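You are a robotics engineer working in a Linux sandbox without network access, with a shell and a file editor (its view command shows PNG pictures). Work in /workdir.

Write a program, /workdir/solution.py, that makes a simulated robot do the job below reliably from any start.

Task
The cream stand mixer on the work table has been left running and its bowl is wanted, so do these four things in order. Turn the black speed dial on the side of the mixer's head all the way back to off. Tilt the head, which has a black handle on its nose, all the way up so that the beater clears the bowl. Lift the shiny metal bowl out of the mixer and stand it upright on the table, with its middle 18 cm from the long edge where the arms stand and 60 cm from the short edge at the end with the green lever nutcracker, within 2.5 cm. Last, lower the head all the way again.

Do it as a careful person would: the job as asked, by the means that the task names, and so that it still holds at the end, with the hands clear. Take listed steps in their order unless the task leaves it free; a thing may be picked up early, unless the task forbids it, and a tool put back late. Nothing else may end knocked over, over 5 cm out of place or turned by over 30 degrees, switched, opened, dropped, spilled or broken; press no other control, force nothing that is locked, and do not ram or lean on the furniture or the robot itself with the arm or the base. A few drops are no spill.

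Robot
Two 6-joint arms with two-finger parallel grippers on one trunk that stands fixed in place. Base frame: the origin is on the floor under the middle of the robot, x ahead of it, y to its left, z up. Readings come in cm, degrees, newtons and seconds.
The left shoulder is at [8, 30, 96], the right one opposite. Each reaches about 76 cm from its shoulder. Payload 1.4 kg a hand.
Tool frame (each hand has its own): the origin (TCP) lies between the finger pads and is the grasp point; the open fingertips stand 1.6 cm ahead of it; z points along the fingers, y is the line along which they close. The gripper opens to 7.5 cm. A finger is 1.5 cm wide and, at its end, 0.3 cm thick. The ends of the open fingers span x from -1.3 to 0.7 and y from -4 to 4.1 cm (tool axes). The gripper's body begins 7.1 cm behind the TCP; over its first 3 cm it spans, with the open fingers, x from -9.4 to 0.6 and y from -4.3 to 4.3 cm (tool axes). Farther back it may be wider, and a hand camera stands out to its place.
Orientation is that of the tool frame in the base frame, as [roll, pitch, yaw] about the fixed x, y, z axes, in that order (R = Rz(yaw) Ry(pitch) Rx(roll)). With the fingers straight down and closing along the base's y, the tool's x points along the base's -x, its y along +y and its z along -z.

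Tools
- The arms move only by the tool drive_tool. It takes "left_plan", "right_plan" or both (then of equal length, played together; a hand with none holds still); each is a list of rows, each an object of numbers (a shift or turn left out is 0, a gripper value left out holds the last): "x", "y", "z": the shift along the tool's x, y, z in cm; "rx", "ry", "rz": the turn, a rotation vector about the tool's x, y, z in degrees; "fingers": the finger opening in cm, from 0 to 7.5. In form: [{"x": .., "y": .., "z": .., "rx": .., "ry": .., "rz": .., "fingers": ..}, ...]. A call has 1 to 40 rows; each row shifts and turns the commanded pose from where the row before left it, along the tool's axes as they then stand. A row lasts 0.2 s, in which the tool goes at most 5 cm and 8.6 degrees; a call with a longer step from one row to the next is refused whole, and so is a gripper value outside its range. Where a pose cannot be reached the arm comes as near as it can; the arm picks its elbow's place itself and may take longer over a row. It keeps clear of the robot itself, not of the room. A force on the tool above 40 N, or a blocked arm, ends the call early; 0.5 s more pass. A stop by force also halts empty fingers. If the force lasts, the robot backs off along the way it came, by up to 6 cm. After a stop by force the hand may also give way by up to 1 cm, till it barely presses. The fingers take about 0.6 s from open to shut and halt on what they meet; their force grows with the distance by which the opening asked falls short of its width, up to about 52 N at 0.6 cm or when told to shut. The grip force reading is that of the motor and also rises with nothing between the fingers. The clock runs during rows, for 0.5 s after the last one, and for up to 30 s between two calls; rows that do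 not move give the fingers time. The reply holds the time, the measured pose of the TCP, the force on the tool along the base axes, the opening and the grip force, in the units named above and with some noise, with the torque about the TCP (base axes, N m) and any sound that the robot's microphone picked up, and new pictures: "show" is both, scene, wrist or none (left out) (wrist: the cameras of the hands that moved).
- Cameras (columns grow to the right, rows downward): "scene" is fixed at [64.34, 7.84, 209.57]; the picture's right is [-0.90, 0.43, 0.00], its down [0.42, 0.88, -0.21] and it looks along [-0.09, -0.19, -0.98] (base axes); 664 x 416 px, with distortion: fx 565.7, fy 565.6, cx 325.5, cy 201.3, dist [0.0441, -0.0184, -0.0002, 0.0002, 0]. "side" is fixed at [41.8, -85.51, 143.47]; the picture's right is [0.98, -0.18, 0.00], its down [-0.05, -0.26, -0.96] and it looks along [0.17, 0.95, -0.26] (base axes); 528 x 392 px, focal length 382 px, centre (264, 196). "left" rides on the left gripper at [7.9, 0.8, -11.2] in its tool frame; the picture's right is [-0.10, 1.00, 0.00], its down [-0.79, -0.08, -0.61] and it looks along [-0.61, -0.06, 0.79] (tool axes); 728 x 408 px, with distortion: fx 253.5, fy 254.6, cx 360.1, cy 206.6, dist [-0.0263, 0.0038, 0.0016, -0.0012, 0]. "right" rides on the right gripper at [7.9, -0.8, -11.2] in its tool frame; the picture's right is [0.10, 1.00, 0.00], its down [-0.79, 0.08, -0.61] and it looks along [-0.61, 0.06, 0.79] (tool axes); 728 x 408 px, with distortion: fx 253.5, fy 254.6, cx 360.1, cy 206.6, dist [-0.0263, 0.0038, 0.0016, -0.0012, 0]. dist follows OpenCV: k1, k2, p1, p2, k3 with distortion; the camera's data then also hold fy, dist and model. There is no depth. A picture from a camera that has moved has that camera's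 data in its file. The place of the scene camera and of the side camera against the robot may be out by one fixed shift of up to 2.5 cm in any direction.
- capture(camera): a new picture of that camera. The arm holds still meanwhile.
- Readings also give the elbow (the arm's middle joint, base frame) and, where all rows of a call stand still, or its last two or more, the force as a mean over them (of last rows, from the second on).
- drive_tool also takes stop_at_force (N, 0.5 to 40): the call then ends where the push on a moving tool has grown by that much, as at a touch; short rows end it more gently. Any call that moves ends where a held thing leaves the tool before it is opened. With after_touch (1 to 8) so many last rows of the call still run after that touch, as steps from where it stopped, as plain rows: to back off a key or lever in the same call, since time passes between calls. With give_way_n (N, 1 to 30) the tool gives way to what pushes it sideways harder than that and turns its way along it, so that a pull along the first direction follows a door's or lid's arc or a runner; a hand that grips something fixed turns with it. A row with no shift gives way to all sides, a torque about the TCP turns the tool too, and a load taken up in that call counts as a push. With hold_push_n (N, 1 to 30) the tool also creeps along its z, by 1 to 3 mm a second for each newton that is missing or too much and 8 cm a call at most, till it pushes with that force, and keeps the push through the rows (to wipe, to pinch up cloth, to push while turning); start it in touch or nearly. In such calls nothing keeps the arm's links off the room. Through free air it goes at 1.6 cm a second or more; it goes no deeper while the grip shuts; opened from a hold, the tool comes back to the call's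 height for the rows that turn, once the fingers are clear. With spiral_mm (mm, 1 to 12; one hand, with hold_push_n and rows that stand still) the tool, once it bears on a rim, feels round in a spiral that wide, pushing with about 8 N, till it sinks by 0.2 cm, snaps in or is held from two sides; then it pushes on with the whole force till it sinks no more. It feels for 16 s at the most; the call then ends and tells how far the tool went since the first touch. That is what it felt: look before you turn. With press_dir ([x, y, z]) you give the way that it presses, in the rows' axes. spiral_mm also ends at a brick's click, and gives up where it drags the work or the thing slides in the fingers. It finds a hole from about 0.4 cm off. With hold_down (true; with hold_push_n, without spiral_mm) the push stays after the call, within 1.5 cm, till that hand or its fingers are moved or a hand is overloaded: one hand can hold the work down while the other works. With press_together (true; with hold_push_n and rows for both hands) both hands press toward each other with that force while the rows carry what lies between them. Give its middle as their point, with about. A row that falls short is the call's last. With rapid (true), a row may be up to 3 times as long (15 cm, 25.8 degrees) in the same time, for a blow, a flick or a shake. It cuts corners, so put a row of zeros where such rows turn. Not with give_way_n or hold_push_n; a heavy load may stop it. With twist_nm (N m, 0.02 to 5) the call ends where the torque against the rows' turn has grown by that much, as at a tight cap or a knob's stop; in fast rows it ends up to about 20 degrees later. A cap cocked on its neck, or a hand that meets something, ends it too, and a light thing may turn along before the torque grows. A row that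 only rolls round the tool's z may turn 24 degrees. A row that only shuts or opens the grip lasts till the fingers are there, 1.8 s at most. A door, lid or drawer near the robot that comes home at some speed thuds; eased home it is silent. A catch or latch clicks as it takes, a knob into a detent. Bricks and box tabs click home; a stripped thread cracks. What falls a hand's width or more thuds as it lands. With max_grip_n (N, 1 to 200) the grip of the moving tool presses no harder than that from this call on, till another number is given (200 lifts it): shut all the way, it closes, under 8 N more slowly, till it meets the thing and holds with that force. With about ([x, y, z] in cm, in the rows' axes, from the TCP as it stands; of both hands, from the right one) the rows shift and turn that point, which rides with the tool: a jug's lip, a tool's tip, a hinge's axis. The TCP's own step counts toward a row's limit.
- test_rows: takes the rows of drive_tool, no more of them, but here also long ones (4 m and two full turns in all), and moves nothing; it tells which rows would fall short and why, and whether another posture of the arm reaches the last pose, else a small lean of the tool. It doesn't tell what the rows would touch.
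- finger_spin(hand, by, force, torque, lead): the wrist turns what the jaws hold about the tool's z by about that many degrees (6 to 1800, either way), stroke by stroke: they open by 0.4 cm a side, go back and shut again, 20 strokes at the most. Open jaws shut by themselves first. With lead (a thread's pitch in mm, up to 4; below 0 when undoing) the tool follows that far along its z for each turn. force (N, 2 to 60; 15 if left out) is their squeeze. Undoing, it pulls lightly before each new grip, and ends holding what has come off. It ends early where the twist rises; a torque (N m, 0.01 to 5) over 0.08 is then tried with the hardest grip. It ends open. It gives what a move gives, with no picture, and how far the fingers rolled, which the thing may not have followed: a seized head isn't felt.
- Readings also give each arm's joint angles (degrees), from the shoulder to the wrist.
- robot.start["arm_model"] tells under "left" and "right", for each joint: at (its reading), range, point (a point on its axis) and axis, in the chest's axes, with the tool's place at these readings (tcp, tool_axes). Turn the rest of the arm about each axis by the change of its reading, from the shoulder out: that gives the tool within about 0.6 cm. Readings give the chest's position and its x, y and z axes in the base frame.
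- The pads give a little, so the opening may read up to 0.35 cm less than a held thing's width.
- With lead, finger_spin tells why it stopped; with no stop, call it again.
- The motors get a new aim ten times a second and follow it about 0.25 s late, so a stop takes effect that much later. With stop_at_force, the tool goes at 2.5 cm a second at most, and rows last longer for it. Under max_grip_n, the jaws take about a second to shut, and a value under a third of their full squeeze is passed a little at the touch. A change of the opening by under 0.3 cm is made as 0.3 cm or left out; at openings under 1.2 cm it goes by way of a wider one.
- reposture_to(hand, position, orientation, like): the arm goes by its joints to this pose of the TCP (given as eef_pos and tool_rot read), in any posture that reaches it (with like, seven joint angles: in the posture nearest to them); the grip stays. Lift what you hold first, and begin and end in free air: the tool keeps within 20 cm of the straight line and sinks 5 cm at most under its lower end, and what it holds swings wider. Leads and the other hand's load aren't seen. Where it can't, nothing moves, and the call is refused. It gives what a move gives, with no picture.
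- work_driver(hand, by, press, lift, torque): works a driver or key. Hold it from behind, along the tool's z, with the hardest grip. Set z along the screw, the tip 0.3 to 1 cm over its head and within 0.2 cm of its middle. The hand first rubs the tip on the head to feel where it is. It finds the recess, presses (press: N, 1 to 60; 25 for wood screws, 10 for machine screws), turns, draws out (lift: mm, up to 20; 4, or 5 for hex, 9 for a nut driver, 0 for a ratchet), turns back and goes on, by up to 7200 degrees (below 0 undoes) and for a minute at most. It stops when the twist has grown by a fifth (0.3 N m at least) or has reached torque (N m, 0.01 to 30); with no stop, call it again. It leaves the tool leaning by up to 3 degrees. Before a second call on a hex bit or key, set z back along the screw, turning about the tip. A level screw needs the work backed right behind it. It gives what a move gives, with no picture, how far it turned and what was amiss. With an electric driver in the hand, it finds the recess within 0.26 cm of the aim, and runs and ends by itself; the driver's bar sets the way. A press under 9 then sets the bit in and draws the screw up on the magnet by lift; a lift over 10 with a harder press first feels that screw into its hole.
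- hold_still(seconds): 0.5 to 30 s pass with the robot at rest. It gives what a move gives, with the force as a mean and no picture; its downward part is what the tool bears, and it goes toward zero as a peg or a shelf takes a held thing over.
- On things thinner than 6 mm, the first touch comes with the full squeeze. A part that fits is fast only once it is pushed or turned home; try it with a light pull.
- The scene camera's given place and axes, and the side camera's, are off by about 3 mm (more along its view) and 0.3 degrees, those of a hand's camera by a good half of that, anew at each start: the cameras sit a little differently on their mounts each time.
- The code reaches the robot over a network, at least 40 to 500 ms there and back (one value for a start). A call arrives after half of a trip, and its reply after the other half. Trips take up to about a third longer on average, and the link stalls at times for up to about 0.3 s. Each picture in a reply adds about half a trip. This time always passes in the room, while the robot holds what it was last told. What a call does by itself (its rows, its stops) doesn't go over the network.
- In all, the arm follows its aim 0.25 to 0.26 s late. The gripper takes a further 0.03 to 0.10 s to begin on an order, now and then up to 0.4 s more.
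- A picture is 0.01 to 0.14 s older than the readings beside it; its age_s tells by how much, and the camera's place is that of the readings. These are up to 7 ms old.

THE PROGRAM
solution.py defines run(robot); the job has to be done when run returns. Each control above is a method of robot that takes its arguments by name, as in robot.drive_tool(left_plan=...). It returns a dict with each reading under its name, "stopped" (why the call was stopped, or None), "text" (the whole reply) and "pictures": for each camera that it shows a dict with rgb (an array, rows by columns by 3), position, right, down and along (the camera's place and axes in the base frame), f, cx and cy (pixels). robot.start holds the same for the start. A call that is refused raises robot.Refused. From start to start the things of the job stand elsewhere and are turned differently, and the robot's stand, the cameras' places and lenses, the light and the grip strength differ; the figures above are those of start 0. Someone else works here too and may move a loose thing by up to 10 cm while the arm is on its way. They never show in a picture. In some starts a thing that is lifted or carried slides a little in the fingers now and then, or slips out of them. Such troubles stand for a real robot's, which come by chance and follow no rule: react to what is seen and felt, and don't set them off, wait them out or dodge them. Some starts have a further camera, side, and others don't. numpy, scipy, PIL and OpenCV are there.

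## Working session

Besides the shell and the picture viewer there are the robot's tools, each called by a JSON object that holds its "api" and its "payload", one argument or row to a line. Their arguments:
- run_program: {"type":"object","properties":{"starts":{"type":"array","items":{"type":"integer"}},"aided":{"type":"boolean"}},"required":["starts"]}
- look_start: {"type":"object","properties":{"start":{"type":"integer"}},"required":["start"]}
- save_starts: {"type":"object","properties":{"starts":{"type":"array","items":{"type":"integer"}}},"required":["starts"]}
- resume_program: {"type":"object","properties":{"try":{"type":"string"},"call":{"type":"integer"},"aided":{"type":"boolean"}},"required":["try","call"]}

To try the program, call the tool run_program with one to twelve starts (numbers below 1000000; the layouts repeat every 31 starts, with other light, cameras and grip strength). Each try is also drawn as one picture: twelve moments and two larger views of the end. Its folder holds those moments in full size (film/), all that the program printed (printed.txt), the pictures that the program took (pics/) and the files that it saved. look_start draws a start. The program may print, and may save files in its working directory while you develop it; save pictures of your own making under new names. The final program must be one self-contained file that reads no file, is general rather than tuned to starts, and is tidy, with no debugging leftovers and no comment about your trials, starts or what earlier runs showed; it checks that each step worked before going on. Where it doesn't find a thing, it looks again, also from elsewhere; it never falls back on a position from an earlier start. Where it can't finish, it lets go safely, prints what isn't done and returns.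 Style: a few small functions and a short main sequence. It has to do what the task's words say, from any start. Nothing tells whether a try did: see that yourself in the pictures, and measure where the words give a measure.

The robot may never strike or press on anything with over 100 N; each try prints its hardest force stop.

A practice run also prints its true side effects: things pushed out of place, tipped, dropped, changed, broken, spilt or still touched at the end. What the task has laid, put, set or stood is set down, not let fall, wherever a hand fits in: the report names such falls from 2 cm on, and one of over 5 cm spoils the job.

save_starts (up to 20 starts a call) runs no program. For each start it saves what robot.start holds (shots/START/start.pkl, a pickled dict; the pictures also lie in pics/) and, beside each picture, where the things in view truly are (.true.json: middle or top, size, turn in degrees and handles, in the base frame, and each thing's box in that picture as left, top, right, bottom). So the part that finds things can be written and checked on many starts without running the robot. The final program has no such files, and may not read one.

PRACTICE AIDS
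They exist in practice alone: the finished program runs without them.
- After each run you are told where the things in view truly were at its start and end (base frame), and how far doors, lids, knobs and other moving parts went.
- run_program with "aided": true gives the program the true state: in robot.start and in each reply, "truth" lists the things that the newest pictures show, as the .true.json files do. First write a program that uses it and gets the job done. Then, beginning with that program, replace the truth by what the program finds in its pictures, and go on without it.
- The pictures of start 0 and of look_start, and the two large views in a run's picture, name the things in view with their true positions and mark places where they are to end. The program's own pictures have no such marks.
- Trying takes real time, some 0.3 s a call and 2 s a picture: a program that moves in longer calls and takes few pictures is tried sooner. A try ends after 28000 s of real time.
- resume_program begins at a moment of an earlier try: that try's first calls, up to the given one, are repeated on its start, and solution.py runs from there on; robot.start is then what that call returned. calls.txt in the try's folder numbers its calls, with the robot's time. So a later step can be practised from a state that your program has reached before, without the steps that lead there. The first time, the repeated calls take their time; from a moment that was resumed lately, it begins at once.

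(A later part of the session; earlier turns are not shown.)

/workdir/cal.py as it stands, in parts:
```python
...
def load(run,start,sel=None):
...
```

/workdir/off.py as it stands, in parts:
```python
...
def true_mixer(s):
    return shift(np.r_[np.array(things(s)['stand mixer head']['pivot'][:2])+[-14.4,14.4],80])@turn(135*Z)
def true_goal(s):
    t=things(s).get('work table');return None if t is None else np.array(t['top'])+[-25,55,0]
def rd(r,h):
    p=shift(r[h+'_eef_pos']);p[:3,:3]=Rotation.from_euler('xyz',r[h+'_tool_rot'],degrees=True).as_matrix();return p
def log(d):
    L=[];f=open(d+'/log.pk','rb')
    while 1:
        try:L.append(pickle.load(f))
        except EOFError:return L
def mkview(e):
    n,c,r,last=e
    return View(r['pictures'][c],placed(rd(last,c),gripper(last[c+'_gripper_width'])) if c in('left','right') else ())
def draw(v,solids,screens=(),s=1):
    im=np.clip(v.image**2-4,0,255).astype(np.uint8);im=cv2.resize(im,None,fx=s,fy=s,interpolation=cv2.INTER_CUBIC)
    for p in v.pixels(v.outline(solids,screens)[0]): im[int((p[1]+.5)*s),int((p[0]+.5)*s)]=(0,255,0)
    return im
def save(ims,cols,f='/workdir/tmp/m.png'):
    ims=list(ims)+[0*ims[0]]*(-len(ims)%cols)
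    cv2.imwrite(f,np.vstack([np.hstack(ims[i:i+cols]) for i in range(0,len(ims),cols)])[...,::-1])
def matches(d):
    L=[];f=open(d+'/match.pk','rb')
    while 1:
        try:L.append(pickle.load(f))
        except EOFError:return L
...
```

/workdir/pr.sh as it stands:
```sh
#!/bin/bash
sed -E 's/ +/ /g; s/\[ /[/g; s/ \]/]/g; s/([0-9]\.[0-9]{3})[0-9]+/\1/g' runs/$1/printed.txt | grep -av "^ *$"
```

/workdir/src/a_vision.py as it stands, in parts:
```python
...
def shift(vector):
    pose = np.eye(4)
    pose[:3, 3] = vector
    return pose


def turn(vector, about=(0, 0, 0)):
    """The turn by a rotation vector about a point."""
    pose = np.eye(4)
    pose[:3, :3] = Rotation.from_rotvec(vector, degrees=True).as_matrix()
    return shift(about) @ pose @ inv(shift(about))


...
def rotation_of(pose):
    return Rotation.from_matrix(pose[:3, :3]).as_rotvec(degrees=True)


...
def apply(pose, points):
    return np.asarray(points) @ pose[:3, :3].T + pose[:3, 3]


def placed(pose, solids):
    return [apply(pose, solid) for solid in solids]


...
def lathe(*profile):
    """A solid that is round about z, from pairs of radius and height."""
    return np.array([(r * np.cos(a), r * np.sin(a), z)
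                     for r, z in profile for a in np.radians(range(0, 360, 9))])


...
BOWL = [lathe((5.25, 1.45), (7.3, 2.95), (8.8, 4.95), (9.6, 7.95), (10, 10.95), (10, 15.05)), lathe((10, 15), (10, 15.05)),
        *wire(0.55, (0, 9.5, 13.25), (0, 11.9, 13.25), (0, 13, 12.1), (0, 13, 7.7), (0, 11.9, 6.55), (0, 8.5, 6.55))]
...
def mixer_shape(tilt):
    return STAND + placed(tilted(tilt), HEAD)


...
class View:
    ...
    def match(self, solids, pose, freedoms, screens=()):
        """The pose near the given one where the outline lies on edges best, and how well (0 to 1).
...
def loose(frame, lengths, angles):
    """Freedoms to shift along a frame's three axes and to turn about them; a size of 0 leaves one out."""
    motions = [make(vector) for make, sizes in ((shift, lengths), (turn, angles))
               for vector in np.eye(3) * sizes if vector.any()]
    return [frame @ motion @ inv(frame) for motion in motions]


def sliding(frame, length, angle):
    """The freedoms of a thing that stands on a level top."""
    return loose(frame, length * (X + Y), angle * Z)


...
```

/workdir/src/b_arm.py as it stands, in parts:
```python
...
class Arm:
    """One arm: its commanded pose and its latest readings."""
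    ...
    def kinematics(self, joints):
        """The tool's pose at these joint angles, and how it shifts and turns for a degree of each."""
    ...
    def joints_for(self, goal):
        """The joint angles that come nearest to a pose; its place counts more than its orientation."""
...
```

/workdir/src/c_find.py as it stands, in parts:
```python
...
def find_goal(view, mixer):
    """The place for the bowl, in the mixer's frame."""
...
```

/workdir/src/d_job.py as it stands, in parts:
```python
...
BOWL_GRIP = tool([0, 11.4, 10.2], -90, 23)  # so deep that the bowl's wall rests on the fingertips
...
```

```bash
cd /workdir && for s in 4 11; do ./pr.sh 015_start$s | sed -n '/Done: stand/,/passed its limit/p' | grep -av "match" | cut -c1-135; done
```

```text
Done: stand the bowl on the table
 [82] pic scene head 50.0; bowl [24. -32.1 -0.] yaw 0.0 tilt 0
 [83] pic left head 50.0; bowl [24. -32.1 -0.] yaw 0.0 tilt 0
WATCH_TILT 49.8
 [84] r 170 at [47.9 -26. 117.2] err [0. 0.1 -0.5] [0 1 0] F [-4 2 -5] w 5.45 q [-6 -17 119 -8 50 -42] 
 [85] pic right head 50.0; bowl [24. -32.1 -0.] yaw 0.0 tilt 0
 [86] r 173 at [60.4 -23.8 127.1] err [-0.2 -0.1 -0.1] [0 0 0] F [-8 0 -4] w 5.45 q [0 9 82 -10 62 -35] 
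 [87] pic right head 50.0; bowl [24. -32.1 -0.] yaw 0.0 tilt 0
 [88] r 176 at [64.5 -21.4 127.1] err [-0.1 -0.1 0.2] [0 0 0] F [-6 -1 -3] w 5.45 q [4 19 71 -8 67 -34] 
 [89] pic right head 50.0; bowl [24. -32.1 -0.] yaw 0.0 tilt 0
 [90] r 179 at [66.9 -20.1 127.7] err [-0.1 -0.2 0.3] [0 0 -1] F [-8 0 -5] w 5.45 q [5 27 57 -2 67 -35] 
 [91] pic right head 50.0; bowl [24. -32.1 -0.] yaw 0.0 tilt 0
 [92] r 182 at [68.2 -19.6 127.7] err [-0.2 0. 0.2] [0 0 0] F [-12 0 -8] w 5.45 q [5 31 51 -1 64 -35] 
 [93] r 185 at [68.2 -19.6 127.9] err [-0.1 0.1 0.4] [-1 -1 0] F [-2 0 0] w 1.66 q [5 32 50 -1 63 -36] 
TAKE_HOLD [0. -0.07 0.1] [-0. -0. -1.] 1.66 25.7
 [94] r 187 at [66.4 -17.5 126.3] err [0.3 -1.8 2.3] [-1 -5 -3] F [6 -3 6] w 1.64 q [7 25 67 -12 64 -42] 
 [95] r 188 at [64.7 -15.8 124.4] err [0.1 -1.9 2.7] [-1 -5 -2] F [4 -3 6] w 1.62 q [10 20 79 -19 65 -48] 
 [96] r 189 at [63.1 -14.3 122.2] err [0.1 -1.7 3.1] [-1 -5 -2] F [0 -4 3] w 1.62 q [12 17 89 -28 66 -54] 
 [97] r 190 at [61.7 -12.9 119.9] err [0.1 -1.6 3.6] [0 -6 -2] F [2 -4 4] w 1.62 q [14 16 98 -36 67 -59] 
 [98] r 191 at [60.5 -11.7 117.3] err [0. -1.3 3.9] [0 -6 -2] F [-1 -5 3] w 1.62 q [16 16 105 -44 68 -65] 
 [99] r 192 at [59.3 -10.6 114.2] err [-0.1 -1.1 3.8] [0 -6 -1] F [-1 -3 6] w 1.62 q [18 17 112 -52 68 -71] 
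 [100] r 193 at [58.4 -9.7 110.8] err [-0.2 -0.7 3.3] [0 -6 -1] F [-5 -4 4] w 1.64 q [19 21 118 -61 68 -78] 
 [101] r 194 at [57.8 -9.1 107.5] err [-0.1 -0.4 3.] [0 -5 -1] F [-3 -2 6] w 1.64 q [20 26 121 -71 67 -84] heard: click
 [102] r 196 at [57.7 -9.3 107.6] err [0.2 -0.7 6.2] [2 -10 -2] F [5 1 10] w 1.53 q [19 32 121 -81 67 -90] 
 [103] pic left head -0.0; bowl [24. -32.1 -0.] yaw 0.0 tilt 0
WATCH_TILT 0.0
 [104] r 200 at [57.8 -9.5 107.8] err [0.1 -0.2 0.2] [0 -1 -1] F [-2 -1 0] w 1.53 q [19 32 120 -82 68 -91] 
 [105] r 201 at [57.8 -9.5 107.8] err [0.1 -0.2 0.2] [0 -1 -1] F [-2 0 -2] w 5.53 q [19 32 120 -82 68 -91] 
 [106] r 202 at [51.2 -15.6 104.3] err [0.3 0.2 -0.5] [0 0 0] F [5 3 -3] w 5.53 q [12 20 143 -86 60 -90] 
 [107] pic left head -0.0; bowl [24. -32.1 -0.] yaw 0.0 tilt 0
WATCH_TILT 0.0
Done: lower the head
 [108] pic scene head -0.0; bowl [24. -32.1 -0.] yaw 0.0 tilt 0
 [109] pic left head -0.0; bowl [24. -32.1 -0.] yaw 0.0 tilt 0
 [110] pic left head -0.0; bowl [24. -32.1 -0.] yaw 0.0 tilt 0
WATCH_BOWL [24.6 -32.2 -0.] 3.4 miss [-1.4 7.4 0.]
 [111] r 223 at [55. 8. 94.9] err [0. -0.1 0.5] [0 -1 0] F [-8 -6 -1] w 5.53 q [35 38 85 -8 79 -5] 
 [112] r 224 at [56.9 10. 93.6] err [0.1 -0.1 0.4] [0 -1 0] F [-8 -7 -1] w 5.53 q [36 45 76 -6 80 -4] 
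 [113] pic right head -0.0; bowl [24. -32.1 -0.] yaw 0.0 tilt 0
 [114] r 227 at [60.6 14.9 91.8] err [0.3 -0.1 0.7] [1 0 0] F [-12 -9 0] w 5.53 q [38 66 39 12 82 -5] 
 [115] pic right head -0.0; bowl [24. -32.1 -0.] yaw 0.0 tilt 0
 [116] r 230 at [62.1 16.3 90.8] err [0.2 0.1 0.8] [0 -1 1] F [-4 -3 0] w 5.53 q [39 77 21 17 85 -5] 
 [117] pic right head -0.0; bowl [24. -32.1 -0.] yaw 0.0 tilt 0
 [118] pic right head -0.0; bowl [24. -32.1 -0.] yaw 0.0 tilt 0
 [119] r 234 at [63.9 15.4 90.] err [-0.1 0. 0.6] [0 0 0] F [-5 -3 2] w 5.53 q [37 78 22 13 86 -2] 
 [120] r 234 at [64.1 15.4 89.8] err [0. -0.1 0.3] [-1 0 0] F [-7 -5 2] w 5.53 q [37 80 18 14 86 -1] 
 [121] r 235 at [64. 15.4 90.1] err [0.2 -0.2 -0.5] [-1 0 0] F [4 4 -2] w 5.53 q [37 80 18 14 86 -1] 
 [122] r 236 at [63.7 15.7 90.1] err [-0. -0. -0.5] [-1 0 0] F [-6 -5 2] w 5.53 q [37 79 19 14 86 -1] 
 [123] r 238 at [63.8 15.5 89.9] err [0.1 -0.2 -0.7] [-1 0 0] F [1 1 0] w 0.81 q [37 79 19 14 86 -2] 
TAKE_HOLD [0.39 0.11 -0.44] [0. -5. -0.] 0.81 55.7
 [124] r 240 at [63.8 15.4 92.2] err [-1.3 -1.4 -10.6] [-10 13 0] F [8 6 -6] w 0.81 q [37 75 24 12 86 -1] 
 [125] pic right head -0.0; bowl [24.1 -32.2 2.] yaw -1.0 tilt 1
DROOP 3.6 asked [24.6 -32.2 2.] felt [24.7 -32. 2.7]
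 [126] r 245 at [59.8 9.4 92.] err [-2.1 -1.3 -10.8] [-10 14 -1] F [3 2 -8] w 0.81 q [35 51 68 -4 83 -2] 
 [127] pic right head -0.0; bowl [19.9 -24.2 1.8] yaw -3.0 tilt 3
DROOP 3.9 asked [23.2 -24.9 1.8] felt [23.2 -24.4 1.7]
 [128] r 251 at [60. 9.6 90.6] err [-0. 0. 0.9] [0 -1 0] F [-13 -8 1] w 0.81 q [35 54 64 0 83 -3] 
 [129] r 251 at [60. 9.6 90.6] err [0. 0. 0.1] [0 0 0] F [-8 -6 -1] w 0.81 q [35 54 64 0 83 -3] 
 [130] r 253 at [59.9 9.6 90.4] err [-0.1 -0.1 -0.1] [0 0 0] F [-4 -3 1] w 5.53 q [35 54 64 0 83 -3] 
 [131] r 254 at [53.4 3.8 94.5] err [-0. 0.2 -0.6] [0 1 0] F [2 2 1] w 5.53 q [34 31 93 -6 82 -4] 
 [132] r 256 at [46.8 4. 100.6] err [0.4 0.2 0.1] [0 -1 0] F [5 4 1] w 5.53 q [39 16 101 0 87 -1] 
 [133] pic left head -0.0; bowl [19.8 -24.5 -0.] yaw 1.0 tilt 0
WATCH_BOWL [20.6 -24.6 -0.] 4.5 miss [2.6 -0.3 0.]
Trouble: the bowl is not at its place
 [134] pic scene head -0.0; bowl [19.8 -24.5 -0.] yaw 1.0 tilt 0
 [135] pic left head -0.0; bowl [19.8 -24.5 -0.] yaw 1.0 tilt 0
WATCH_BOWL [20.6 -24.6 -0.] 4.4 miss [2.6 -0.3 0.]
 [136] r 274 at [53.1 -5.5 97.2] err [-0.4 -3.2 1.6] [-1 -3 0] F [0 0 1] w 5.53 q [23 19 106 -7 74 -11] stopped in row 22 (right hand):
Done: stand the bowl on the table
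 [107] pic scene head 50.0; bowl [15. -26. -0.] yaw -1.0 tilt 0
 [108] pic left head 50.0; bowl [15. -26. -0.] yaw -1.0 tilt 0
WATCH_TILT 50.0
 [109] r 244 at [47.8 -16.5 118.8] err [-0.1 -0. -1.2] [0 2 0] F [-1 1 -4] w 5.55 q [12 -16 118 -13 66 -39] 
 [110] pic right head 50.0; bowl [15. -26. -0.] yaw -1.0 tilt 0
 [111] r 247 at [57.8 -15.4 126.2] err [-0.4 -0.1 -0.4] [0 0 0] F [-8 -2 -4] w 5.55 q [12 5 96 -27 71 -36] 
 [112] pic right head 50.0; bowl [15. -26. -0.] yaw -1.0 tilt 0
 [113] r 251 at [62.5 -12.2 129.2] err [-0.4 -0.2 0.1] [1 -1 0] F [-7 -3 -4] w 5.55 q [16 19 71 -14 74 -36] 
 [114] pic right head 50.0; bowl [15. -26. -0.] yaw -1.0 tilt 0
 [115] r 254 at [65. -11. 130.] err [-0.3 -0.3 0.3] [1 0 0] F [-9 -4 -6] w 5.55 q [16 27 57 -6 74 -37] 
 [116] pic right head 50.0; bowl [15. -26. -0.] yaw -1.0 tilt 0
 [117] r 256 at [66.4 -10. 130.2] err [-0.4 -0.2 0.2] [1 0 -1] F [-9 -2 -6] w 5.55 q [16 33 47 -2 74 -37] 
 [118] r 259 at [66.3 -9.8 130.2] err [-0.5 -0. 0.2] [-1 -1 1] F [-3 -3 0] w 1.74 q [16 33 47 -1 72 -38] 
TAKE_HOLD [-0.16 0.37 -0.14] [-1. -1. -2.] 1.74 29.1
 [119] r 260 at [64.2 -7.6 128.4] err [0.1 -1.9 2.3] [-1 -5 -2] F [4 -3 6] w 1.73 q [20 26 63 -12 74 -45] 
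 [120] r 262 at [62.3 -5.7 126.1] err [-0. -1.7 2.5] [0 -4 -2] F [2 -4 4] w 1.73 q [23 22 75 -21 76 -51] 
 [121] r 263 at [60.6 -4. 123.5] err [-0.2 -1.3 2.5] [0 -4 -1] F [0 -3 4] w 1.73 q [26 20 86 -30 78 -58] 
 [122] r 264 at [59. -2.5 120.6] err [-0.2 -1. 2.2] [0 -4 -1] F [2 -2 4] w 1.71 q [28 20 95 -40 79 -66] 
 [123] r 265 at [57.7 -1.2 117.4] err [-0.3 -0.6 1.8] [0 -2 -1] F [-2 -2 5] w 1.69 q [30 20 102 -47 80 -72] 
 [124] r 266 at [56.6 -0.2 114.1] err [-0.3 -0.4 1.3] [-1 -2 0] F [-2 -3 2] w 1.69 q [32 24 108 -57 79 -80] 
 [125] r 267 at [55.8 0.6 109.9] err [-0.2 -0.1 0.1] [-2 -1 0] F [-8 -6 1] w 1.68 q [32 28 113 -66 78 -87] heard: click
 [126] r 269 at [55.5 0.7 109.5] err [-0. -0.3 2.7] [1 -3 -1] F [4 2 7] w 1.83 q [32 34 112 -77 78 -94] 
 [127] pic left head -0.0; bowl [15. -26. -0.] yaw -1.0 tilt 0
WATCH_TILT 0.0
 [128] r 273 at [55.5 0.6 109.6] err [0. -0. 0.2] [0 0 0] F [0 0 3] w 1.83 q [32 34 112 -77 78 -94] 
 [129] r 274 at [55.6 0.6 109.6] err [0. -0. 0.1] [0 0 0] F [0 0 1] w 5.54 q [32 34 112 -77 78 -94] 
 [130] r 276 at [49.1 -5.8 105.6] err [0.1 0.2 -0.6] [0 0 0] F [4 2 -3] w 5.54 q [29 23 139 -87 75 -94] 
 [131] pic left head -0.0; bowl [15. -26. -0.] yaw -1.0 tilt 0
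WATCH_TILT 0.0
Done: lower the head
 [132] pic scene head -0.0; bowl [15. -26. -0.] yaw -1.0 tilt 0
 [133] pic left head -0.0; bowl [15. -26. -0.] yaw -1.0 tilt 0
 [134] pic left head -0.0; bowl [15. -26. -0.] yaw -1.0 tilt 0
WATCH_BOWL [15.1 -26.2 -0.] -0.3 miss [1.3 7.8 0.]
 [135] r 296 at [54.7 6.3 99.8] err [-0.1 -1.8 3.1] [0 -3 -3] F [0 0 1] w 5.54 q [36 30 90 -12 87 -5] stopped in row 19 (right hand): t
```

```bash
cd /workdir && for s in 4 11 17; do ./pr.sh 015_start$s | grep -a -m1 -B22 "Done: stand\|Trouble" | cut -c1-135; echo; done; ./pr.sh 015_start11 | grep -a -B14 "Done: stand" | cut -c1-135
```

```text
DROOP 0.6 asked [0. 0. 6.] felt [0. 0.5 6.]
 [70] r 131 at [53.8 -10.5 95.1] err [-2.1 -1. -7.8] [-5 14 -1] F [4 0 -6] w 0.78 q [14 19 114 -18 62 -12] 
 [71] pic right head 50.0; bowl [10.3 -6. 6.4] yaw 0.0 tilt 3
 match 7 [62.1 -2.1 85.2] d [0.1 0.2 0.] [0.2 0.7 0.1] fit 0.156
DROOP 0.4 asked [9.6 -6. 6.] felt [9.8 -5.5 6.1]
 [72] r 136 at [57.5 1.5 93.8] err [-2.2 -1.6 -8.1] [-7 13 -1] F [-8 -6 -6] w 0.78 q [28 36 93 -16 75 -6] 
 [73] pic right head 50.0; bowl [16.2 -17.1 4.8] yaw 0.0 tilt 3
 match 7 [65.8 9.7 83.7] d [0.1 0.1 -0.1] [-1. 1. -0.] fit 0.203
DROOP 1.4 asked [15.8 -16.7 5.] felt [15.8 -16.6 4.7]
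 [74] r 142 at [57.7 12.4 90.6] err [-2.1 -2. -9.] [-10 12 0] F [-8 -7 -4] w 0.78 q [38 52 72 -12 84 -2] 
 [75] pic right head 50.0; bowl [23.8 -25. 1.5] yaw 0.0 tilt 3
 match 7 [66.1 20.9 80.7] d [0.1 0.4 0.1] [1.6 -0.1 -0.] fit 0.193
DROOP -1.1 asked [23.3 -24.6 1.8] felt [23.3 -24.4 1.6]
 [76] r 147 at [57.8 12.3 89.3] err [-0. -0.1 0.9] [0 -1 0] F [-4 -3 3] w 0.78 q [38 54 69 -8 84 -3] 
 [77] r 148 at [57.8 12.3 89.3] err [-0. 0. 0.] [0 0 0] F [-3 -2 -1] w 0.78 q [38 54 69 -8 84 -4] 
 [78] r 149 at [57.8 12.3 89.3] err [-0. 0. 0.] [0 0 0] F [-3 -3 -1] w 5.45 q [38 54 69 -8 84 -3] 
 [79] r 151 at [51.4 6.2 92.9] err [0. 0.2 -0.6] [-1 1 0] F [6 5 0] w 5.45 q [37 32 99 -14 83 -4] 
 [80] r 152 at [44.7 6.4 98.8] err [0.4 0.2 -0.1] [0 0 0] F [6 5 0] w 5.45 q [43 16 106 -7 89 -1] 
 [81] pic left head 50.0; bowl [23.9 -25.2 -0.] yaw 1.0 tilt 0
 match 7 [66.2 21.8 79.7] d [-0.2 0.8 -0.] [0. 0. 0.5] fit 0.223
 match 7 [66.5 20.3 83.8] d [-0. -0.8 0.] [0.2 0.1 13.6] fit 0.034
WATCH_BOWL [23.3 -24.6 0.] 0.0 miss [0. 0. 0.]
Done: stand the bowl on the table

DROOP 0.7 asked [0. 0. 6.] felt [-0.1 0.6 6.1]
 [71] r 152 at [54.5 -0.6 96.3] err [-2.1 -1.3 -8.6] [-7 14 -1] F [-6 -4 -6] w 0.78 q [27 26 106 -23 73 -7] 
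 [72] pic right head 50.0; bowl [9.2 -7.3 5.7] yaw 0.0 tilt 3
 match 7 [64.1 8.4 87.3] d [0.8 0.5 0.2] [-0.5 0.6 -0.3] fit 0.179
DROOP 0.8 asked [9.3 -6.2 6.] felt [9.4 -6.2 5.5]
 [73] r 158 at [57.9 11.3 95.6] err [-1.6 -1.5 -9.1] [-10 12 0] F [-8 -7 -6] w 0.78 q [37 45 75 -13 83 -4] 
 [74] pic right head 50.0; bowl [15. -18.2 4.7] yaw 0.0 tilt 3
 match 7 [67.5 20.2 86.7] d [0.7 0.4 0.2] [-0.5 1.1 -0.4] fit 0.193
DROOP 1.2 asked [15.3 -17.1 5.] felt [15.3 -17.1 4.9]
 [75] r 162 at [58. 13. 92.2] err [-1.8 -1.8 -9.9] [-11 13 0] F [-9 -8 -5] w 0.78 q [38 51 73 -15 84 -4] 
 [76] pic right head 50.0; bowl [16.1 -19.3 1.] yaw 0.0 tilt 2
 match 7 [67.4 21.7 83.1] d [0.6 0.3 0.2] [-0.7 1.2 -0.3] fit 0.197
DROOP 1.4 asked [16.5 -18.4 1.8] felt [16.5 -18.1 1.3]
 [77] r 167 at [58. 13. 91.] err [-0.1 0. 0.8] [1 0 0] F [-3 -2 3] w 0.78 q [38 52 71 -12 84 -3] 
 [78] r 168 at [58. 12.9 91.] err [-0. -0. 0.] [0 0 0] F [-1 -2 0] w 0.78 q [38 52 71 -12 84 -3] 
 [79] r 169 at [58.1 12.9 91.] err [0. -0. 0.] [0 0 0] F [0 0 0] w 5.46 q [38 52 71 -12 84 -3] 
 [80] r 171 at [51.4 6.5 93.7] err [-0. 0.1 -0.8] [0 1 0] F [5 6 -1] w 5.46 q [37 31 101 -20 83 -3] 
 [81] r 172 at [44.7 6.7 99.6] err [0.4 0.2 -0.2] [0 -1 0] F [4 3 0] w 5.46 q [43 15 110 -14 89 -1] 
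 [82] pic left head 50.0; bowl [15.9 -19.3 -0.] yaw -1.0 tilt 0
 match 7 [65.8 21.1 78.7] d [1. 0.4 -0.] [-0. 0. -1.3] fit 0.232
 match 7 [64. 21.6 82.9] d [-0.9 1. 0.1] [-0.4 0.6 -17.3] fit 0.034
WATCH_BOWL [16. -19.4 -0.] -1.3 miss [0.4 1. 0.]
Trouble: the bowl is not at its place

 [68] r 146 at [54.3 -5.6 93.] err [-3. -1.5 -7.7] [-6 14 -1] F [-4 -2 -4] w 0.8 q [21 26 107 -14 67 -7] 
 [69] r 148 at [55.3 -5.5 95.5] err [-2.4 -1.1 -9.6] [-6 16 -1] F [2 1 -10] w 0.8 q [20 25 106 -16 67 -7] 
 [70] pic right head 50.0; bowl [10. -6.7 7.5] yaw 0.0 tilt 2
 match 7 [63.4 2.7 85.1] d [0.1 -0.2 -0.4] [-2.6 2.5 0.1] fit 0.162
DROOP 3.6 asked [9.5 -6.1 6.] felt [9.3 -6.4 7.3]
 [71] r 154 at [58.4 6.5 93.2] err [-2.2 -1.8 -8.5] [-8 13 0] F [-9 -6 -6] w 0.8 q [32 43 79 -7 78 -2] 
 [72] pic right head 50.0; bowl [16.4 -17.2 4.7] yaw 0.0 tilt 2
 match 7 [65.9 14.5 82.4] d [-0. -0.2 -0.4] [-2.6 3. 0.2] fit 0.198
DROOP 4.0 asked [15.6 -16.9 5.] felt [15.8 -16.6 4.6]
 [73] r 159 at [58.6 17.4 90.2] err [-2.1 -1.8 -9.3] [-11 12 0] F [-12 -12 -6] w 0.8 q [41 64 47 3 86 2] 
 [74] pic right head 50.0; bowl [22.2 -25.7 0.8] yaw -1.0 tilt 3
 match 7 [66.2 25.3 79.4] d [-0.1 -0.3 -0.3] [-2.2 3.5 -0.1] fit 0.184
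DROOP 4.0 asked [23. -24.9 1.8] felt [23.2 -24.5 1.6]
 [75] r 163 at [59.1 17.8 89.6] err [0.1 0.4 1.6] [0 -2 1] F [-14 -12 1] w 0.8 q [41 68 39 8 86 0] 
 [76] r 164 at [59. 17.8 89.6] err [-0. 0.1 0.] [0 0 0] F [-4 -4 0] w 0.8 q [41 68 39 8 86 0] 
 [77] r 166 at [59. 17.8 89.5] err [-0.1 0.1 -0.] [0 0 0] F [-1 -1 1] w 5.55 q [41 68 39 8 86 0] 
 [78] r 167 at [53. 11.2 93.1] err [0.2 -0.1 -0.8] [0 1 0] F [9 7 0] w 5.55 q [40 41 82 -6 85 0] 
 [79] r 169 at [46. 11.6 98.8] err [0.2 0.3 -0.4] [0 0 0] F [0 -2 -2] w 5.55 q [46 26 92 -2 90 3] 
 [80] pic left head 50.0; bowl [22.5 -26.7 -0.] yaw 0.0 tilt 0
 match 7 [66.8 23.7 79.1] d [1.5 1.1 -0.1] [0. 0. 1.3] fit 0.255
 match 7 [62.4 26.4 83.2] d [-3. 3.7 0.] [-0.3 -0.2 -9.7] fit 0.088
WATCH_BOWL [22.8 -26.7 0.] 1.3 miss [0.2 1.8 -0.]
Trouble: the bowl is not at its place

DROOP -0.7 asked [16. -19.4 2.] felt [16. -18.6 0.7]
 [99] r 219 at [58.2 12.9 93.3] err [-1. -1.4 -11.] [-11 13 -1] F [13 9 -7] w 0.75 q [38 50 73 -15 84 -2] 
 [100] pic right head 50.0; bowl [15.9 -19.2 2.8] yaw -1.0 tilt 3
 match 7 [67.6 22. 85.1] d [0.7 0.4 0.8] [0.9 0.1 -0.2] fit 0.201
DROOP -0.5 asked [16.5 -18.4 1.8] felt [16.2 -18.3 2.2]
 [101] r 226 at [57.8 12.7 90.6] err [-0.3 -0.3 0.] [-1 1 0] F [-6 -4 1] w 0.75 q [38 52 71 -10 84 -3] 
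 [102] r 226 at [57.8 12.6 90.7] err [0. -0. 0.] [0 0 0] F [-2 -2 0] w 0.75 q [38 52 71 -10 84 -3] 
 [103] r 228 at [57.8 12.6 90.6] err [-0. -0.1 -0.1] [0 0 0] F [0 1 -2] w 5.55 q [38 52 71 -10 84 -3] 
 [104] r 230 at [51.4 6.4 93.7] err [0.1 0.3 -0.8] [0 1 0] F [6 5 -2] w 5.55 q [37 31 100 -17 83 -3] 
 [105] r 231 at [44.7 6.9 99.6] err [0.4 0.4 -0.1] [0 0 0] F [5 4 0] w 5.55 q [43 16 107 -10 89 0] 
 [106] pic left head 50.0; bowl [15.9 -19. -0.] yaw -1.0 tilt 0
 match 7 [65.5 20.8 78.7] d [0.7 0.1 -0.] [0. -0. 0.] fit 0.212
 match 7 [63.8 21.7 82.9] d [-1.1 1.2 0.1] [-0.2 0.4 -10.8] fit 0.03
WATCH_BOWL [16.5 -18.4 -0.] -1.2 miss [0. 0. -0.]
Done: stand the bowl on the table
```

```bash
cd /workdir && ./pr.sh 015_start4 | sed -n '/\[113\]/,/\[119\]/p' | grep -a match; cat > t17.py <<'E'
from off import *
ims=[]
for d,ns in (('015_start4',(113,115,117)),('015_start19',None)):
    L=log('runs/'+d);M=matches('runs/'+d)
    if not ns: ns=[m[0] for m in M if len(m[1])==22 and m[1][15][:,2].min()<2][:3]
    for n in ns:
        e=[e for e in L if e[0]==n][0];v=mkview(e)
        m=[m for m in M if m[0]==n][0];print(n,m[6])
        ims+=[draw(v,placed(m[5],m[1]))]
save([ims[i] for i in (0,3,1,4,2,5)],2)
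E
python3 t17.py
```

```text
 match 22 [64.8 -14.2 80.5] d [0.3 0. 2.] [-3.1 -0.2 0.6] fit 0.169
 match 22 [63.5 -15. 81.4] d [-1.3 -1. 0.5] [-0.5 0.1 -2.2] fit 0.145
 match 22 [64.3 -15.6 83.] d [0.9 -0.8 1.5] [-1. -1.1 -1.4] fit 0.102
 match 22 [62.1 -16.6 81.5] d [-1.4 -1.8 -0.] [0.8 1.9 -3.4] fit 0.167
113 0.16858600638712604
115 0.1454219260260771
117 0.10162884927828013
89 0.2265292816162657
91 0.1850400306856355
93 0.2061216111519832
```

View /workdir/tmp/m.png

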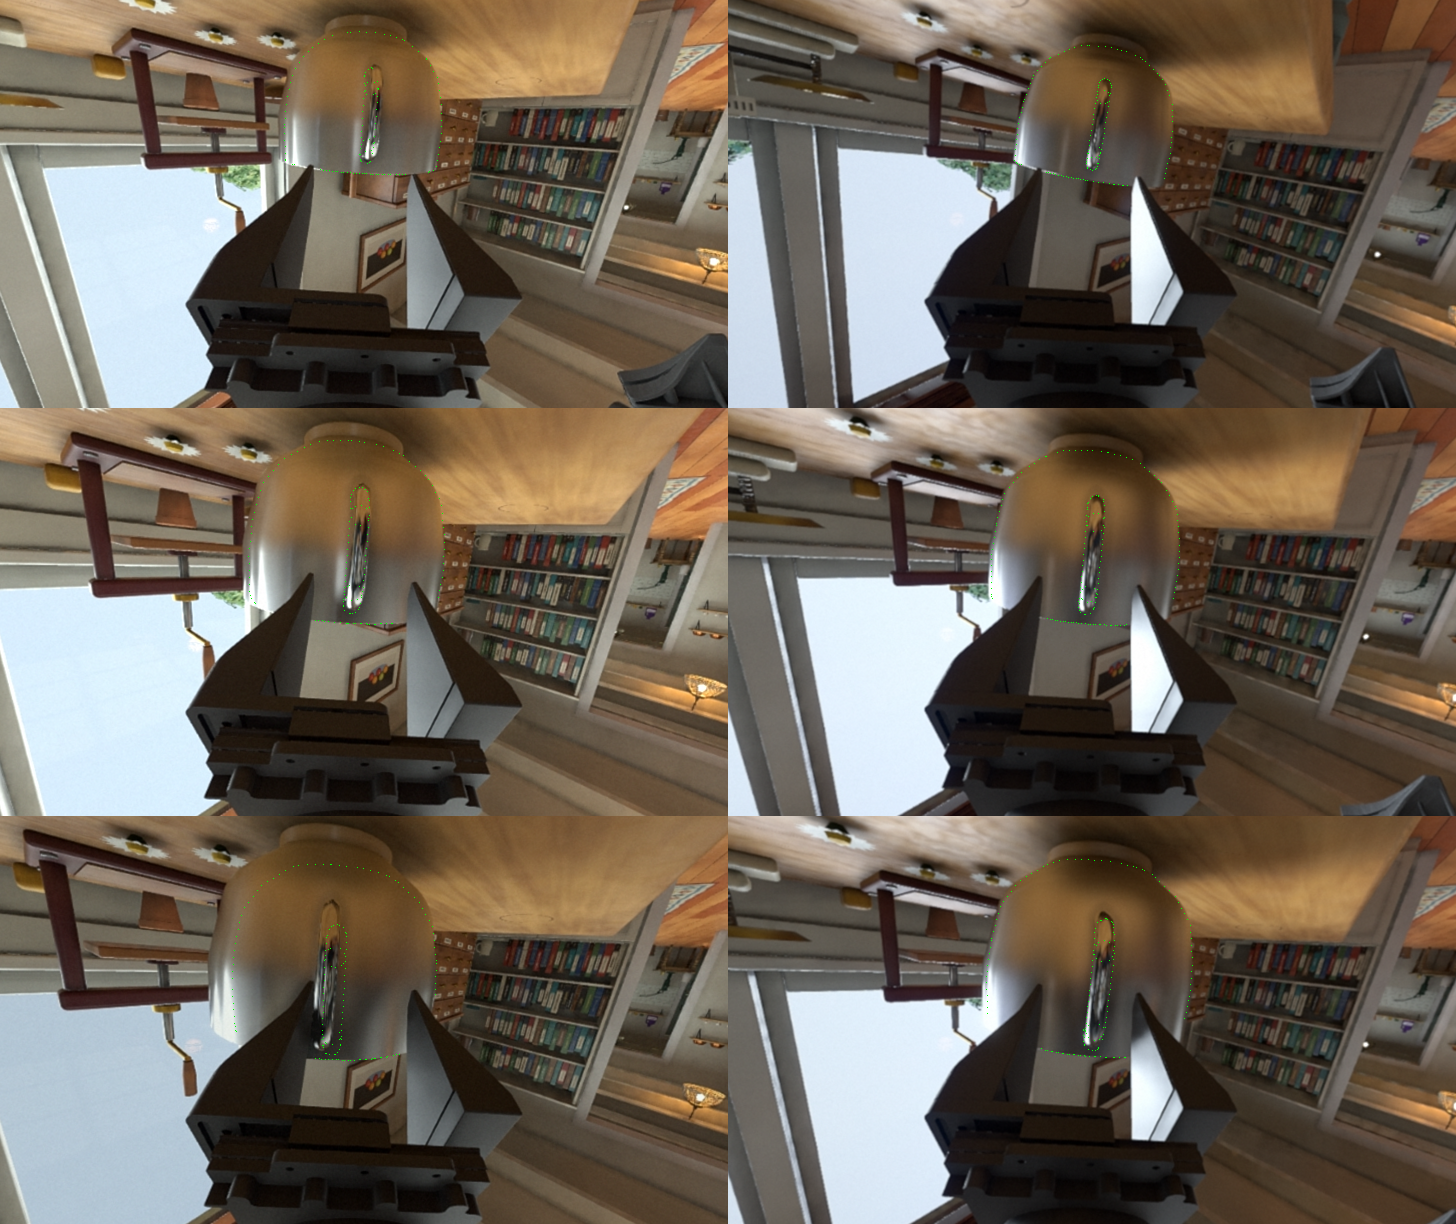

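```bash
cd /workdir && cat > t18.py <<'E'
from off import *
import re
for d in sorted(glob.glob('runs/01[45]_*')):
    L=log(d);o=[]
    for n,c,r,last in L:
        T={t['name']:t for t in r['truth']}
        if c!='right' or last['right_gripper_width']>1.2 or 'mixer bowl' not in T: continue
        t=T['mixer bowl'];a=np.radians(t['yaw']);u=np.array([np.cos(a),np.sin(a),0]);g=np.array(t['centre'])+(11.4-1.77)*u+2.65*Z
        p=rd(last,'right');q=np.array(last['right_joint angles']);e=apply(turn(-q[0]*Z),g-p[:3,3])
        o.append(f"q{q[0]:.0f},{q[1]:.0f},{q[3]:.0f}: {e[0]:.1f} {e[1]:.1f} {e[2]:.1f} y{t['yaw']+180-np.degrees(np.arctan2(p[1,2],p[0,2])):.0f}")
    print(d[9:],' | '.join(o))
E
python3 t18.py
```

```text
start18 q-4,29,98: -0.4 0.2 0.8 y-1 | q12,21,110: -0.4 0.4 1.0 y-1 | q26,35,94: -0.3 0.5 1.1 y-1 | q33,44,86: -0.2 0.4 0.6 y-0 | q30,47,82: -0.4 0.6 0.7 y-1
start21 q-14,22,107: -0.0 0.1 0.6 y2 | q3,14,119: -0.0 -0.1 0.4 y1 | q19,28,105: -0.1 -0.3 0.1 y2 | q35,45,85: -0.1 -0.5 -0.1 y2 | q38,44,87: -0.1 -0.5 -0.5 y2
start3 q-3,20,111: -0.2 0.1 0.1 y2 | q15,17,116: -0.2 -0.3 -0.2 y2 | q28,34,95: -0.2 -0.3 -0.5 y2 | q38,51,73: -0.2 -0.2 -0.8 y2
start8 q-8,32,92: -0.7 0.1 0.7 y0 | q7,27,102: -0.8 0.3 0.8 y-0 | q21,41,83: -0.8 0.4 0.6 y-0 | q35,65,46: -0.7 0.5 0.3 y1 | q34,64,49: -0.7 0.8 0.1 y0
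start11 q11,21,111: 0.1 0.2 -0.3 y-0 | q27,26,106: 0.1 -0.3 -0.4 y0 | q37,45,75: 0.1 -0.5 -0.8 y0 | q38,51,73: -0.0 -0.5 -0.9 y0 | q38,52,69: -0.2 -0.2 -0.6 y-0 | q38,50,73: -0.2 -0.3 -0.4 y-1 | q38,77,24: -0.4 -0.4 -0.4 y0 | q39,49,74: -0.4 -0.5 -1.0 y-0
start12 q-10,21,108: 0.2 0.3 0.2 y-1 | q6,16,117: 0.4 -0.0 0.1 y-1 | q21,30,101: 0.3 -0.2 0.2 y-0 | q38,53,69: 0.2 -0.3 -0.2 y-0
start14 q8,20,112: -0.0 0.2 0.0 y-1 | q24,23,109: 0.1 -0.2 -0.1 y-0 | q35,42,81: 0.1 -0.2 -0.4 y0 | q38,50,74: 0.0 -0.2 -0.6 y0
start15 q8,18,115: 0.6 -0.3 -1.0 y3 | q25,21,112: 0.5 -1.1 -1.3 y3 | q36,40,85: 0.4 -1.5 -1.7 y3 | q39,48,77: 0.3 -1.7 -1.9 y3 | q38,47,81: 0.3 -1.4 -2.1 y2 | q40,47,81: 0.4 -1.6 -1.7 y1
start16 q12,22,110: 0.4 0.4 -0.1 y-2 | q27,26,105: 0.4 -0.0 -0.1 y-2 | q37,47,73: 0.4 -0.1 -0.3 y-1 | q37,49,77: 0.4 0.2 -0.5 y-2
start17 q5,24,106: -1.3 0.4 2.3 y-1 | q20,25,106: -1.3 1.1 2.1 y-0 | q32,43,79: -1.2 1.3 1.6 y-0 | q41,64,47: -0.3 0.1 0.8 y-1 | q41,68,36: 0.3 -0.6 1.3 y0 | q41,60,51: -0.4 0.7 1.7 y0
start19 q-8,17,113: 0.8 0.5 -0.9 y1 | q8,13,120: 0.8 -0.3 -1.4 y1 | q24,28,104: 0.6 -0.8 -1.8 y2 | q39,48,77: 0.3 -1.4 -2.4 y2 | q38,48,73: 0.3 -1.1 -2.7 y-1 | q40,48,72: 0.5 -1.0 -2.2 y-1
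start20 q4,19,112: -0.0 0.1 -0.2 y0 | q20,21,111: -0.1 -0.3 -0.4 y1 | q32,39,86: -0.1 -0.4 -0.6 y1 | q34,44,85: -0.2 -0.4 -1.0 y1
start4 q-2,22,109: -0.7 -0.1 1.5 y1 | q14,19,114: -0.8 0.1 1.4 y0 | q28,36,93: -0.7 0.2 1.2 y1 | q38,52,72: -0.6 0.4 1.0 y1 | q37,75,24: -0.1 3.1 -0.1 y2 | q35,51,68: -0.9 0.6 -0.0 y-0 | q34,51,71: -0.8 0.4 1.6 y1 | q37,51,72: -0.7 0.3 1.8 y1
start6 q-8,23,105: -0.6 -0.1 1.1 y-1 | q8,19,113: -0.6 -0.1 1.1 y-1 | q22,33,96: -0.6 0.2 1.3 y-1 | q33,47,80: -0.5 0.3 1.2 y-1
start7 q13,22,109: -0.2 0.3 0.2 y-1 | q28,27,103: -0.0 0.2 0.4 y-1 | q38,48,70: 0.1 -0.1 0.0 y0 | q38,51,74: -0.1 0.1 -0.1 y0 | q36,52,69: 0.1 -0.0 0.8 y-1 | q34,51,72: -0.0 0.3 0.1 y-1
start9 q11,19,113: 0.6 -0.1 -1.2 y-0 | q27,23,109: 0.6 -0.9 -1.3 y1 | q38,43,79: 0.5 -1.2 -1.5 y1 | q39,48,77: 0.4 -1.3 -1.8 y1
```

```bash
cd /workdir && cat > t19.py <<'E'
from off import *
from multiprocessing import Pool
FOOT=[lathe((5.25,0),(5.25,1.45))]
def f(d):
    L=log(d);M=matches(d);s=int(d.split('start')[1])
    T={}
    for e in L:
        for t in e[2]['truth']: T.setdefault(t['name'],t)
    TM=shift(np.r_[np.array(T['stand mixer head']['pivot'][:2])+[-14.4,14.4],80])@turn(135*Z);g=apply(inv(TM),np.array(T['work table']['top'])+[-25,55,0])
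    lf=[e for e in L if e[1]=='left' and e[0]];v=mkview(lf[0])
    Ws=[m for m in M if m[0]==6][1:]
    gs=np.array([find_goal(v,m[5]) for m in Ws])-g;W=max(Ws,key=lambda m:m[6])[5]
    for e in lf:
        t={t['name']:t for t in e[2]['truth']}['mixer bowl']
        if t['centre'][2]<88 and e[3]['right_gripper_width']>3: break
    a=np.radians(t['yaw']);c=apply(inv(TM),np.array(t['centre'])-[1.77*np.cos(a),1.77*np.sin(a),7.5])
    v2=mkview(e);B=shift(c);o=[]
    def bowl(W,B): return inv(W)@v2.match(BOWL+FOOT,W@B,sliding(W@B,1,4),placed(W,mixer_shape(50)))[0]
    B=bowl(W,B);o.append((B[:3,3]-find_goal(v,W)-(c-g))[:2])
    W2=W
    for _ in range(2): W2=v2.match(mixer_shape(50),W2,loose(W2,.3,1))[0]
    B2=bowl(W2,B);o.append((B2[:3,3]-find_goal(v,W2)-(c-g))[:2])
    W3=W@expm(logm(inv(W)@W2).real/2);B3=bowl(W3,B);o.append((B3[:3,3]-find_goal(v,W3)-(c-g))[:2])
    b=v2.match(BOWL+FOOT,W@B,loose(W@B,.7,4*Z),placed(W,mixer_shape(50)))[0];h=(inv(W)@b)[2,3];W4=W@shift(h*Z)
    o.append(((inv(W4)@b)[:3,3]-find_goal(v,W4)-(c-g))[:2])
    print(d[9:],'goal errs',gs[:,:2].round(1).tolist(),'rel',np.round(o,1).tolist(),round(h,2),flush=True)
    return o
o=np.array(Pool(2).map(f,sorted(glob.glob('runs/01[45]_*'))));print(o.mean(0),o.std(0))
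E
time OMP_NUM_THREADS=1 python3 t19.py
```

```text
start3 goal errs [[-0.2, -0.3], [-0.5, -0.0], [-0.3, -0.1]] rel [[0.6, -0.1], [1.1, -0.2], [0.9, -0.2], [-0.2, 0.4]] -0.42
start18 goal errs [[-0.5, 0.3], [-0.6, 0.4], [-0.4, 0.3]] rel [[0.3, -0.3], [0.4, -0.1], [0.3, -0.2], [-0.3, 0.1]] -0.53
start8 goal errs [[-0.3, -0.4], [-0.3, -0.4], [-0.2, -0.4]] rel [[0.3, 0.1], [-0.0, 0.4], [0.0, 0.3], [-0.4, 0.5]] -0.34
start21 goal errs [[0.0, -0.5], [0.0, -0.5], [-0.2, -0.5]] rel [[-0.9, 0.5], [-0.8, 0.4], [-0.8, 0.3], [-1.1, 0.5]] -0.09
start11 goal errs [[-0.3, 0.3], [-0.2, 0.7], [-0.2, 0.7]] rel [[0.3, -0.4], [0.9, -0.8], [0.8, -0.6], [-0.2, -0.4]] -0.32
start14 goal errs [[-0.4, 0.2], [-0.3, 0.2], [-0.4, 0.2]] rel [[1.1, -0.2], [-3.5, 3.5], [-1.6, 1.4], [-0.3, 0.4]] -0.65
start12 goal errs [[0.0, -0.8], [0.2, -0.9], [0.0, -0.8]] rel [[-0.5, 0.6], [0.3, 0.3], [0.0, 0.4], [-0.9, 0.8]] -0.3
start15 goal errs [[-0.5, 0.2], [-0.5, 0.2], [-0.6, 0.1]] rel [[0.2, -0.3], [-3.1, 2.5], [-1.7, 1.0], [0.5, -0.5]] 0.2
start16 goal errs [[-0.4, -0.0], [-0.6, 0.4], [-0.5, 0.5]] rel [[0.6, -0.3], [0.3, -0.1], [0.4, -0.1], [-0.1, -0.0]] -0.52
start19 goal errs [[-0.2, 0.1], [-0.3, 0.2], [-0.2, 0.1]] rel [[-0.2, -0.1], [-0.2, 0.1], [-0.2, -0.0], [-0.5, 0.1]] -0.17
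start17 goal errs [[-0.5, 0.2], [-0.5, -0.0], [-0.3, 0.2]] rel [[1.0, -0.4], [-1.9, 1.9], [-0.7, 0.7], [-0.0, 0.2]] -0.43
start20 goal errs [[-0.5, 0.4], [-0.3, 0.2], [-0.3, 0.3]] rel [[0.1, -0.1], [-0.2, 0.1], [-0.2, 0.0], [-0.6, 0.2]] -0.39
start4 goal errs [[-0.1, 0.8], [-0.3, 0.6], [-0.2, 0.6]] rel [[1.1, -0.8], [1.4, -0.6], [1.3, -0.8], [-0.2, -0.1]] -0.53
start7 goal errs [[-0.6, 0.3], [-0.7, 0.5], [-0.7, 0.4]] rel [[1.4, -0.4], [0.8, -0.1], [1.1, -0.2], [0.0, -0.1]] -0.41
start6 goal errs [[-0.5, 0.3], [-0.4, 0.0], [-0.5, 0.2]] rel [[0.5, -0.3], [0.4, -0.1], [0.3, -0.1], [-0.3, 0.1]] -0.52
start9 goal errs [[-0.4, 0.1], [-0.3, 0.1], [-0.4, 0.1]] rel [[-0.2, -0.2], [-0.2, -0.1], [-0.2, -0.1], [0.3, -0.4]] 0.28
[[ 0.35 -0.17]
 [-0.28  0.45]
 [-0.01  0.13]
 [-0.28  0.1 ]] [[0.61 0.34]
 [1.38 1.14]
 [0.84 0.55]
 [0.38 0.35]]
real	2m26.947s
user	3m41.424s
sys	0m18.778s
```

```bash
cd /workdir && cat > t20.py <<'E'
from off import *
from collections import Counter
class R: start=pickle.load(open('shots/0/start.pkl','rb'))
print(R.start['arm_model']['left']['range'])
print(Counter(None if true_goal(s) is None else tuple(true_goal(s)[:2]) for s in range(31)))
print([tuple(true_mixer(s)[:2,3].round().astype(int).tolist()) for s in range(31)])
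for hand in('right','left'):
  arm=Arm(R,hand)
  for head in (0,-15):
    print(hand,head)
    for x in (60,65,70,75,80):
        o=[]
        for y in (5,10,20,30,40):
            g=shift([x,y,80])@turn((135+head)*Z)@BOWL_GRIP;q=arm.joints_for(g);p=arm.kinematics(q)[0]
            g2=g@shift(-11*Z);q2=arm.joints_for(g2);p2=arm.kinematics(q2)[0]
            o.append(f"e{q[3]:3.0f} w{q[4]:3.0f},{q[5]:3.0f} m{norm((p-g)[:3,3]):.0f}/{norm(rotation_of(p@inv(g))):2.0f} {norm(rotation_of(p2@inv(g2))):2.0f}")
        print(x,' | '.join(o))
E
python3 t20.py
```

```text
[[-148.0, 173.0], [-88.0, 118.0], [0.0, 0.0], [2.0, 175.0], [-88.0, 88.0], [2.0, 178.0], [-118.0, 118.0]]
Counter({(np.float64(65.0), np.float64(20.0)): 13, None: 8, (np.float64(65.0), np.float64(15.0)): 5, (np.float64(65.0), np.float64(25.0)): 2, (np.float64(65.0), np.float64(10.0)): 1, (np.float64(65.0), np.float64(30.0)): 1, (np.float64(70.0), np.float64(20.0)): 1})
[(64, -13), (64, -4), (64, -14), (64, -14), (64, -14), (64, 8), (64, -18), (64, -3), (69, -18), (64, -4), (64, -18), (64, -4), (64, -19), (64, -15), (64, -6), (64, -7), (64, -3), (64, -9), (68, -15), (64, -18), (64, -10), (64, -22), (64, -11), (64, -10), (64, -13), (64, -2), (64, -11), (64, -16), (64, -3), (64, -2), (64, -2)]
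right 0
60 e116 w-28, 72 m0/ 0  0 | e109 w-27, 78 m0/ 0  0 | e 90 w-19, 87 m0/ 0  0 | e 59 w -5, 94 m0/ 0  0 | e 23 w  1, 97 m6/ 5  0
65 e102 w-22, 70 m0/ 0  0 | e 96 w-20, 75 m0/ 0  0 | e 75 w-12, 84 m0/ 0  0 | e 32 w  8, 91 m0/ 0  0 | e 23 w-11, 94 m3/18  0
70 e 87 w-15, 68 m0/ 0  0 | e 79 w-13, 72 m0/ 0  0 | e 55 w -2, 81 m0/ 0  0 | e 23 w  1, 88 m1/ 9  0 | e 23 w-19, 91 m6/23  2
75 e 67 w -6, 66 m0/ 0  0 | e 58 w -2, 70 m0/ 0  0 | e 23 w 10, 79 m0/ 3  0 | e 23 w-11, 87 m3/17  0 | e 23 w-23, 90 m9/26 11
80 e 33 w 11, 64 m0/ 0  0 | e 23 w 11, 69 m0/ 3  0 | e 23 w -5, 80 m2/14  0 | e 23 w-19, 87 m7/22  4 | e 23 w-27, 89 m13/29 19
right -15
60 e118 w-31, 94 m0/ 0  0 | e110 w-27,100 m0/ 0  0 | e 87 w-16,108 m0/ 0  0 | e 47 w  4,114 m0/ 0  0 | e 23 w -3,110 m7/11  0
65 e106 w-26, 91 m0/ 0  0 | e 98 w-22, 96 m0/ 0  0 | e 73 w-11,104 m0/ 0  0 | e 23 w 12,109 m0/ 2  0 | e 23 w-14,104 m4/22  3
70 e 93 w-20, 88 m0/ 0  0 | e 83 w-16, 93 m0/ 0  0 | e 54 w -2,101 m0/ 0  0 | e 23 w -1,103 m1/11  0 | e 23 w-19, 99 m7/26  9
75 e 76 w-12, 86 m0/ 0  0 | e 65 w -7, 90 m0/ 0  0 | e 23 w 10, 97 m0/ 2  0 | e 23 w-12, 98 m3/19  0 | e 23 w-23, 97 m10/29 16
80 e 52 w -1, 84 m0/ 0  0 | e 33 w  8, 88 m0/ 0  0 | e 23 w -4, 94 m2/12  0 | e 23 w-19, 95 m7/24  5 | e 23 w-27, 95 m13/31 23
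left 0
60 e 23 w 75,157 m0/ 8 17 | e 23 w 85,157 m0/ 1 11 | e 81 w 40,156 m0/ 0  0 | e107 w  8,150 m0/ 0  0 | e121 w-14,140 m0/ 0  0
65 e 23 w 56,157 m0/11 19 | e 23 w 67,157 m0/ 5 12 | e 67 w 39,155 m0/ 0  0 | e 94 w  9,149 m0/ 0  0 | e107 w-10,139 m0/ 0  0
70 e 23 w 36,156 m1/16 21 | e 23 w 47,156 m0/ 9 14 | e 46 w 43,153 m0/ 0  1 | e 78 w 13,147 m0/ 0  0 | e 92 w -5,138 m0/ 0  0
75 e 23 w 16,152 m1/22 25 | e 23 w 26,153 m1/15 18 | e 23 w 42,151 m0/ 3  5 | e 57 w 20,146 m0/ 0  0 | e 73 w  3,138 m0/ 0  0
80 e 23 w  2,143 m2/30 30 | e 23 w  8,146 m2/23 23 | e 23 w 22,147 m1/11 10 | e 23 w 31,144 m0/ 2  0 | e 46 w 15,137 m0/ 0  0
left -15
60 e 68 w 39,155 m0/ 0  0 | e 87 w 23,153 m0/ 0  0 | e112 w -2,146 m0/ 0  0 | e128 w-20,136 m0/ 0  0 | e135 w-31,121 m0/ 0  0
65 e 55 w 37,153 m0/ 0  0 | e 76 w 21,151 m0/ 0  0 | e101 w -3,144 m0/ 0  0 | e116 w-18,134 m0/ 0  0 | e123 w-27,121 m0/ 0  0
70 e 27 w 45,151 m0/ 0  1 | e 60 w 23,148 m0/ 0  0 | e 88 w  0,141 m0/ 0  0 | e103 w-14,132 m0/ 0  0 | e109 w-22,120 m0/ 0  0
75 e 23 w 30,147 m0/ 6  5 | e 29 w 34,146 m0/ 0  0 | e 70 w  6,139 m0/ 0  0 | e 87 w -8,130 m0/ 0  0 | e 93 w-16,120 m0/ 0  0
80 e 23 w 12,141 m1/14 10 | e 23 w 20,141 m0/ 7  3 | e 44 w 16,138 m0/ 0  0 | e 67 w  0,129 m0/ 0  0 | e 74 w -8,120 m0/ 0  0
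```

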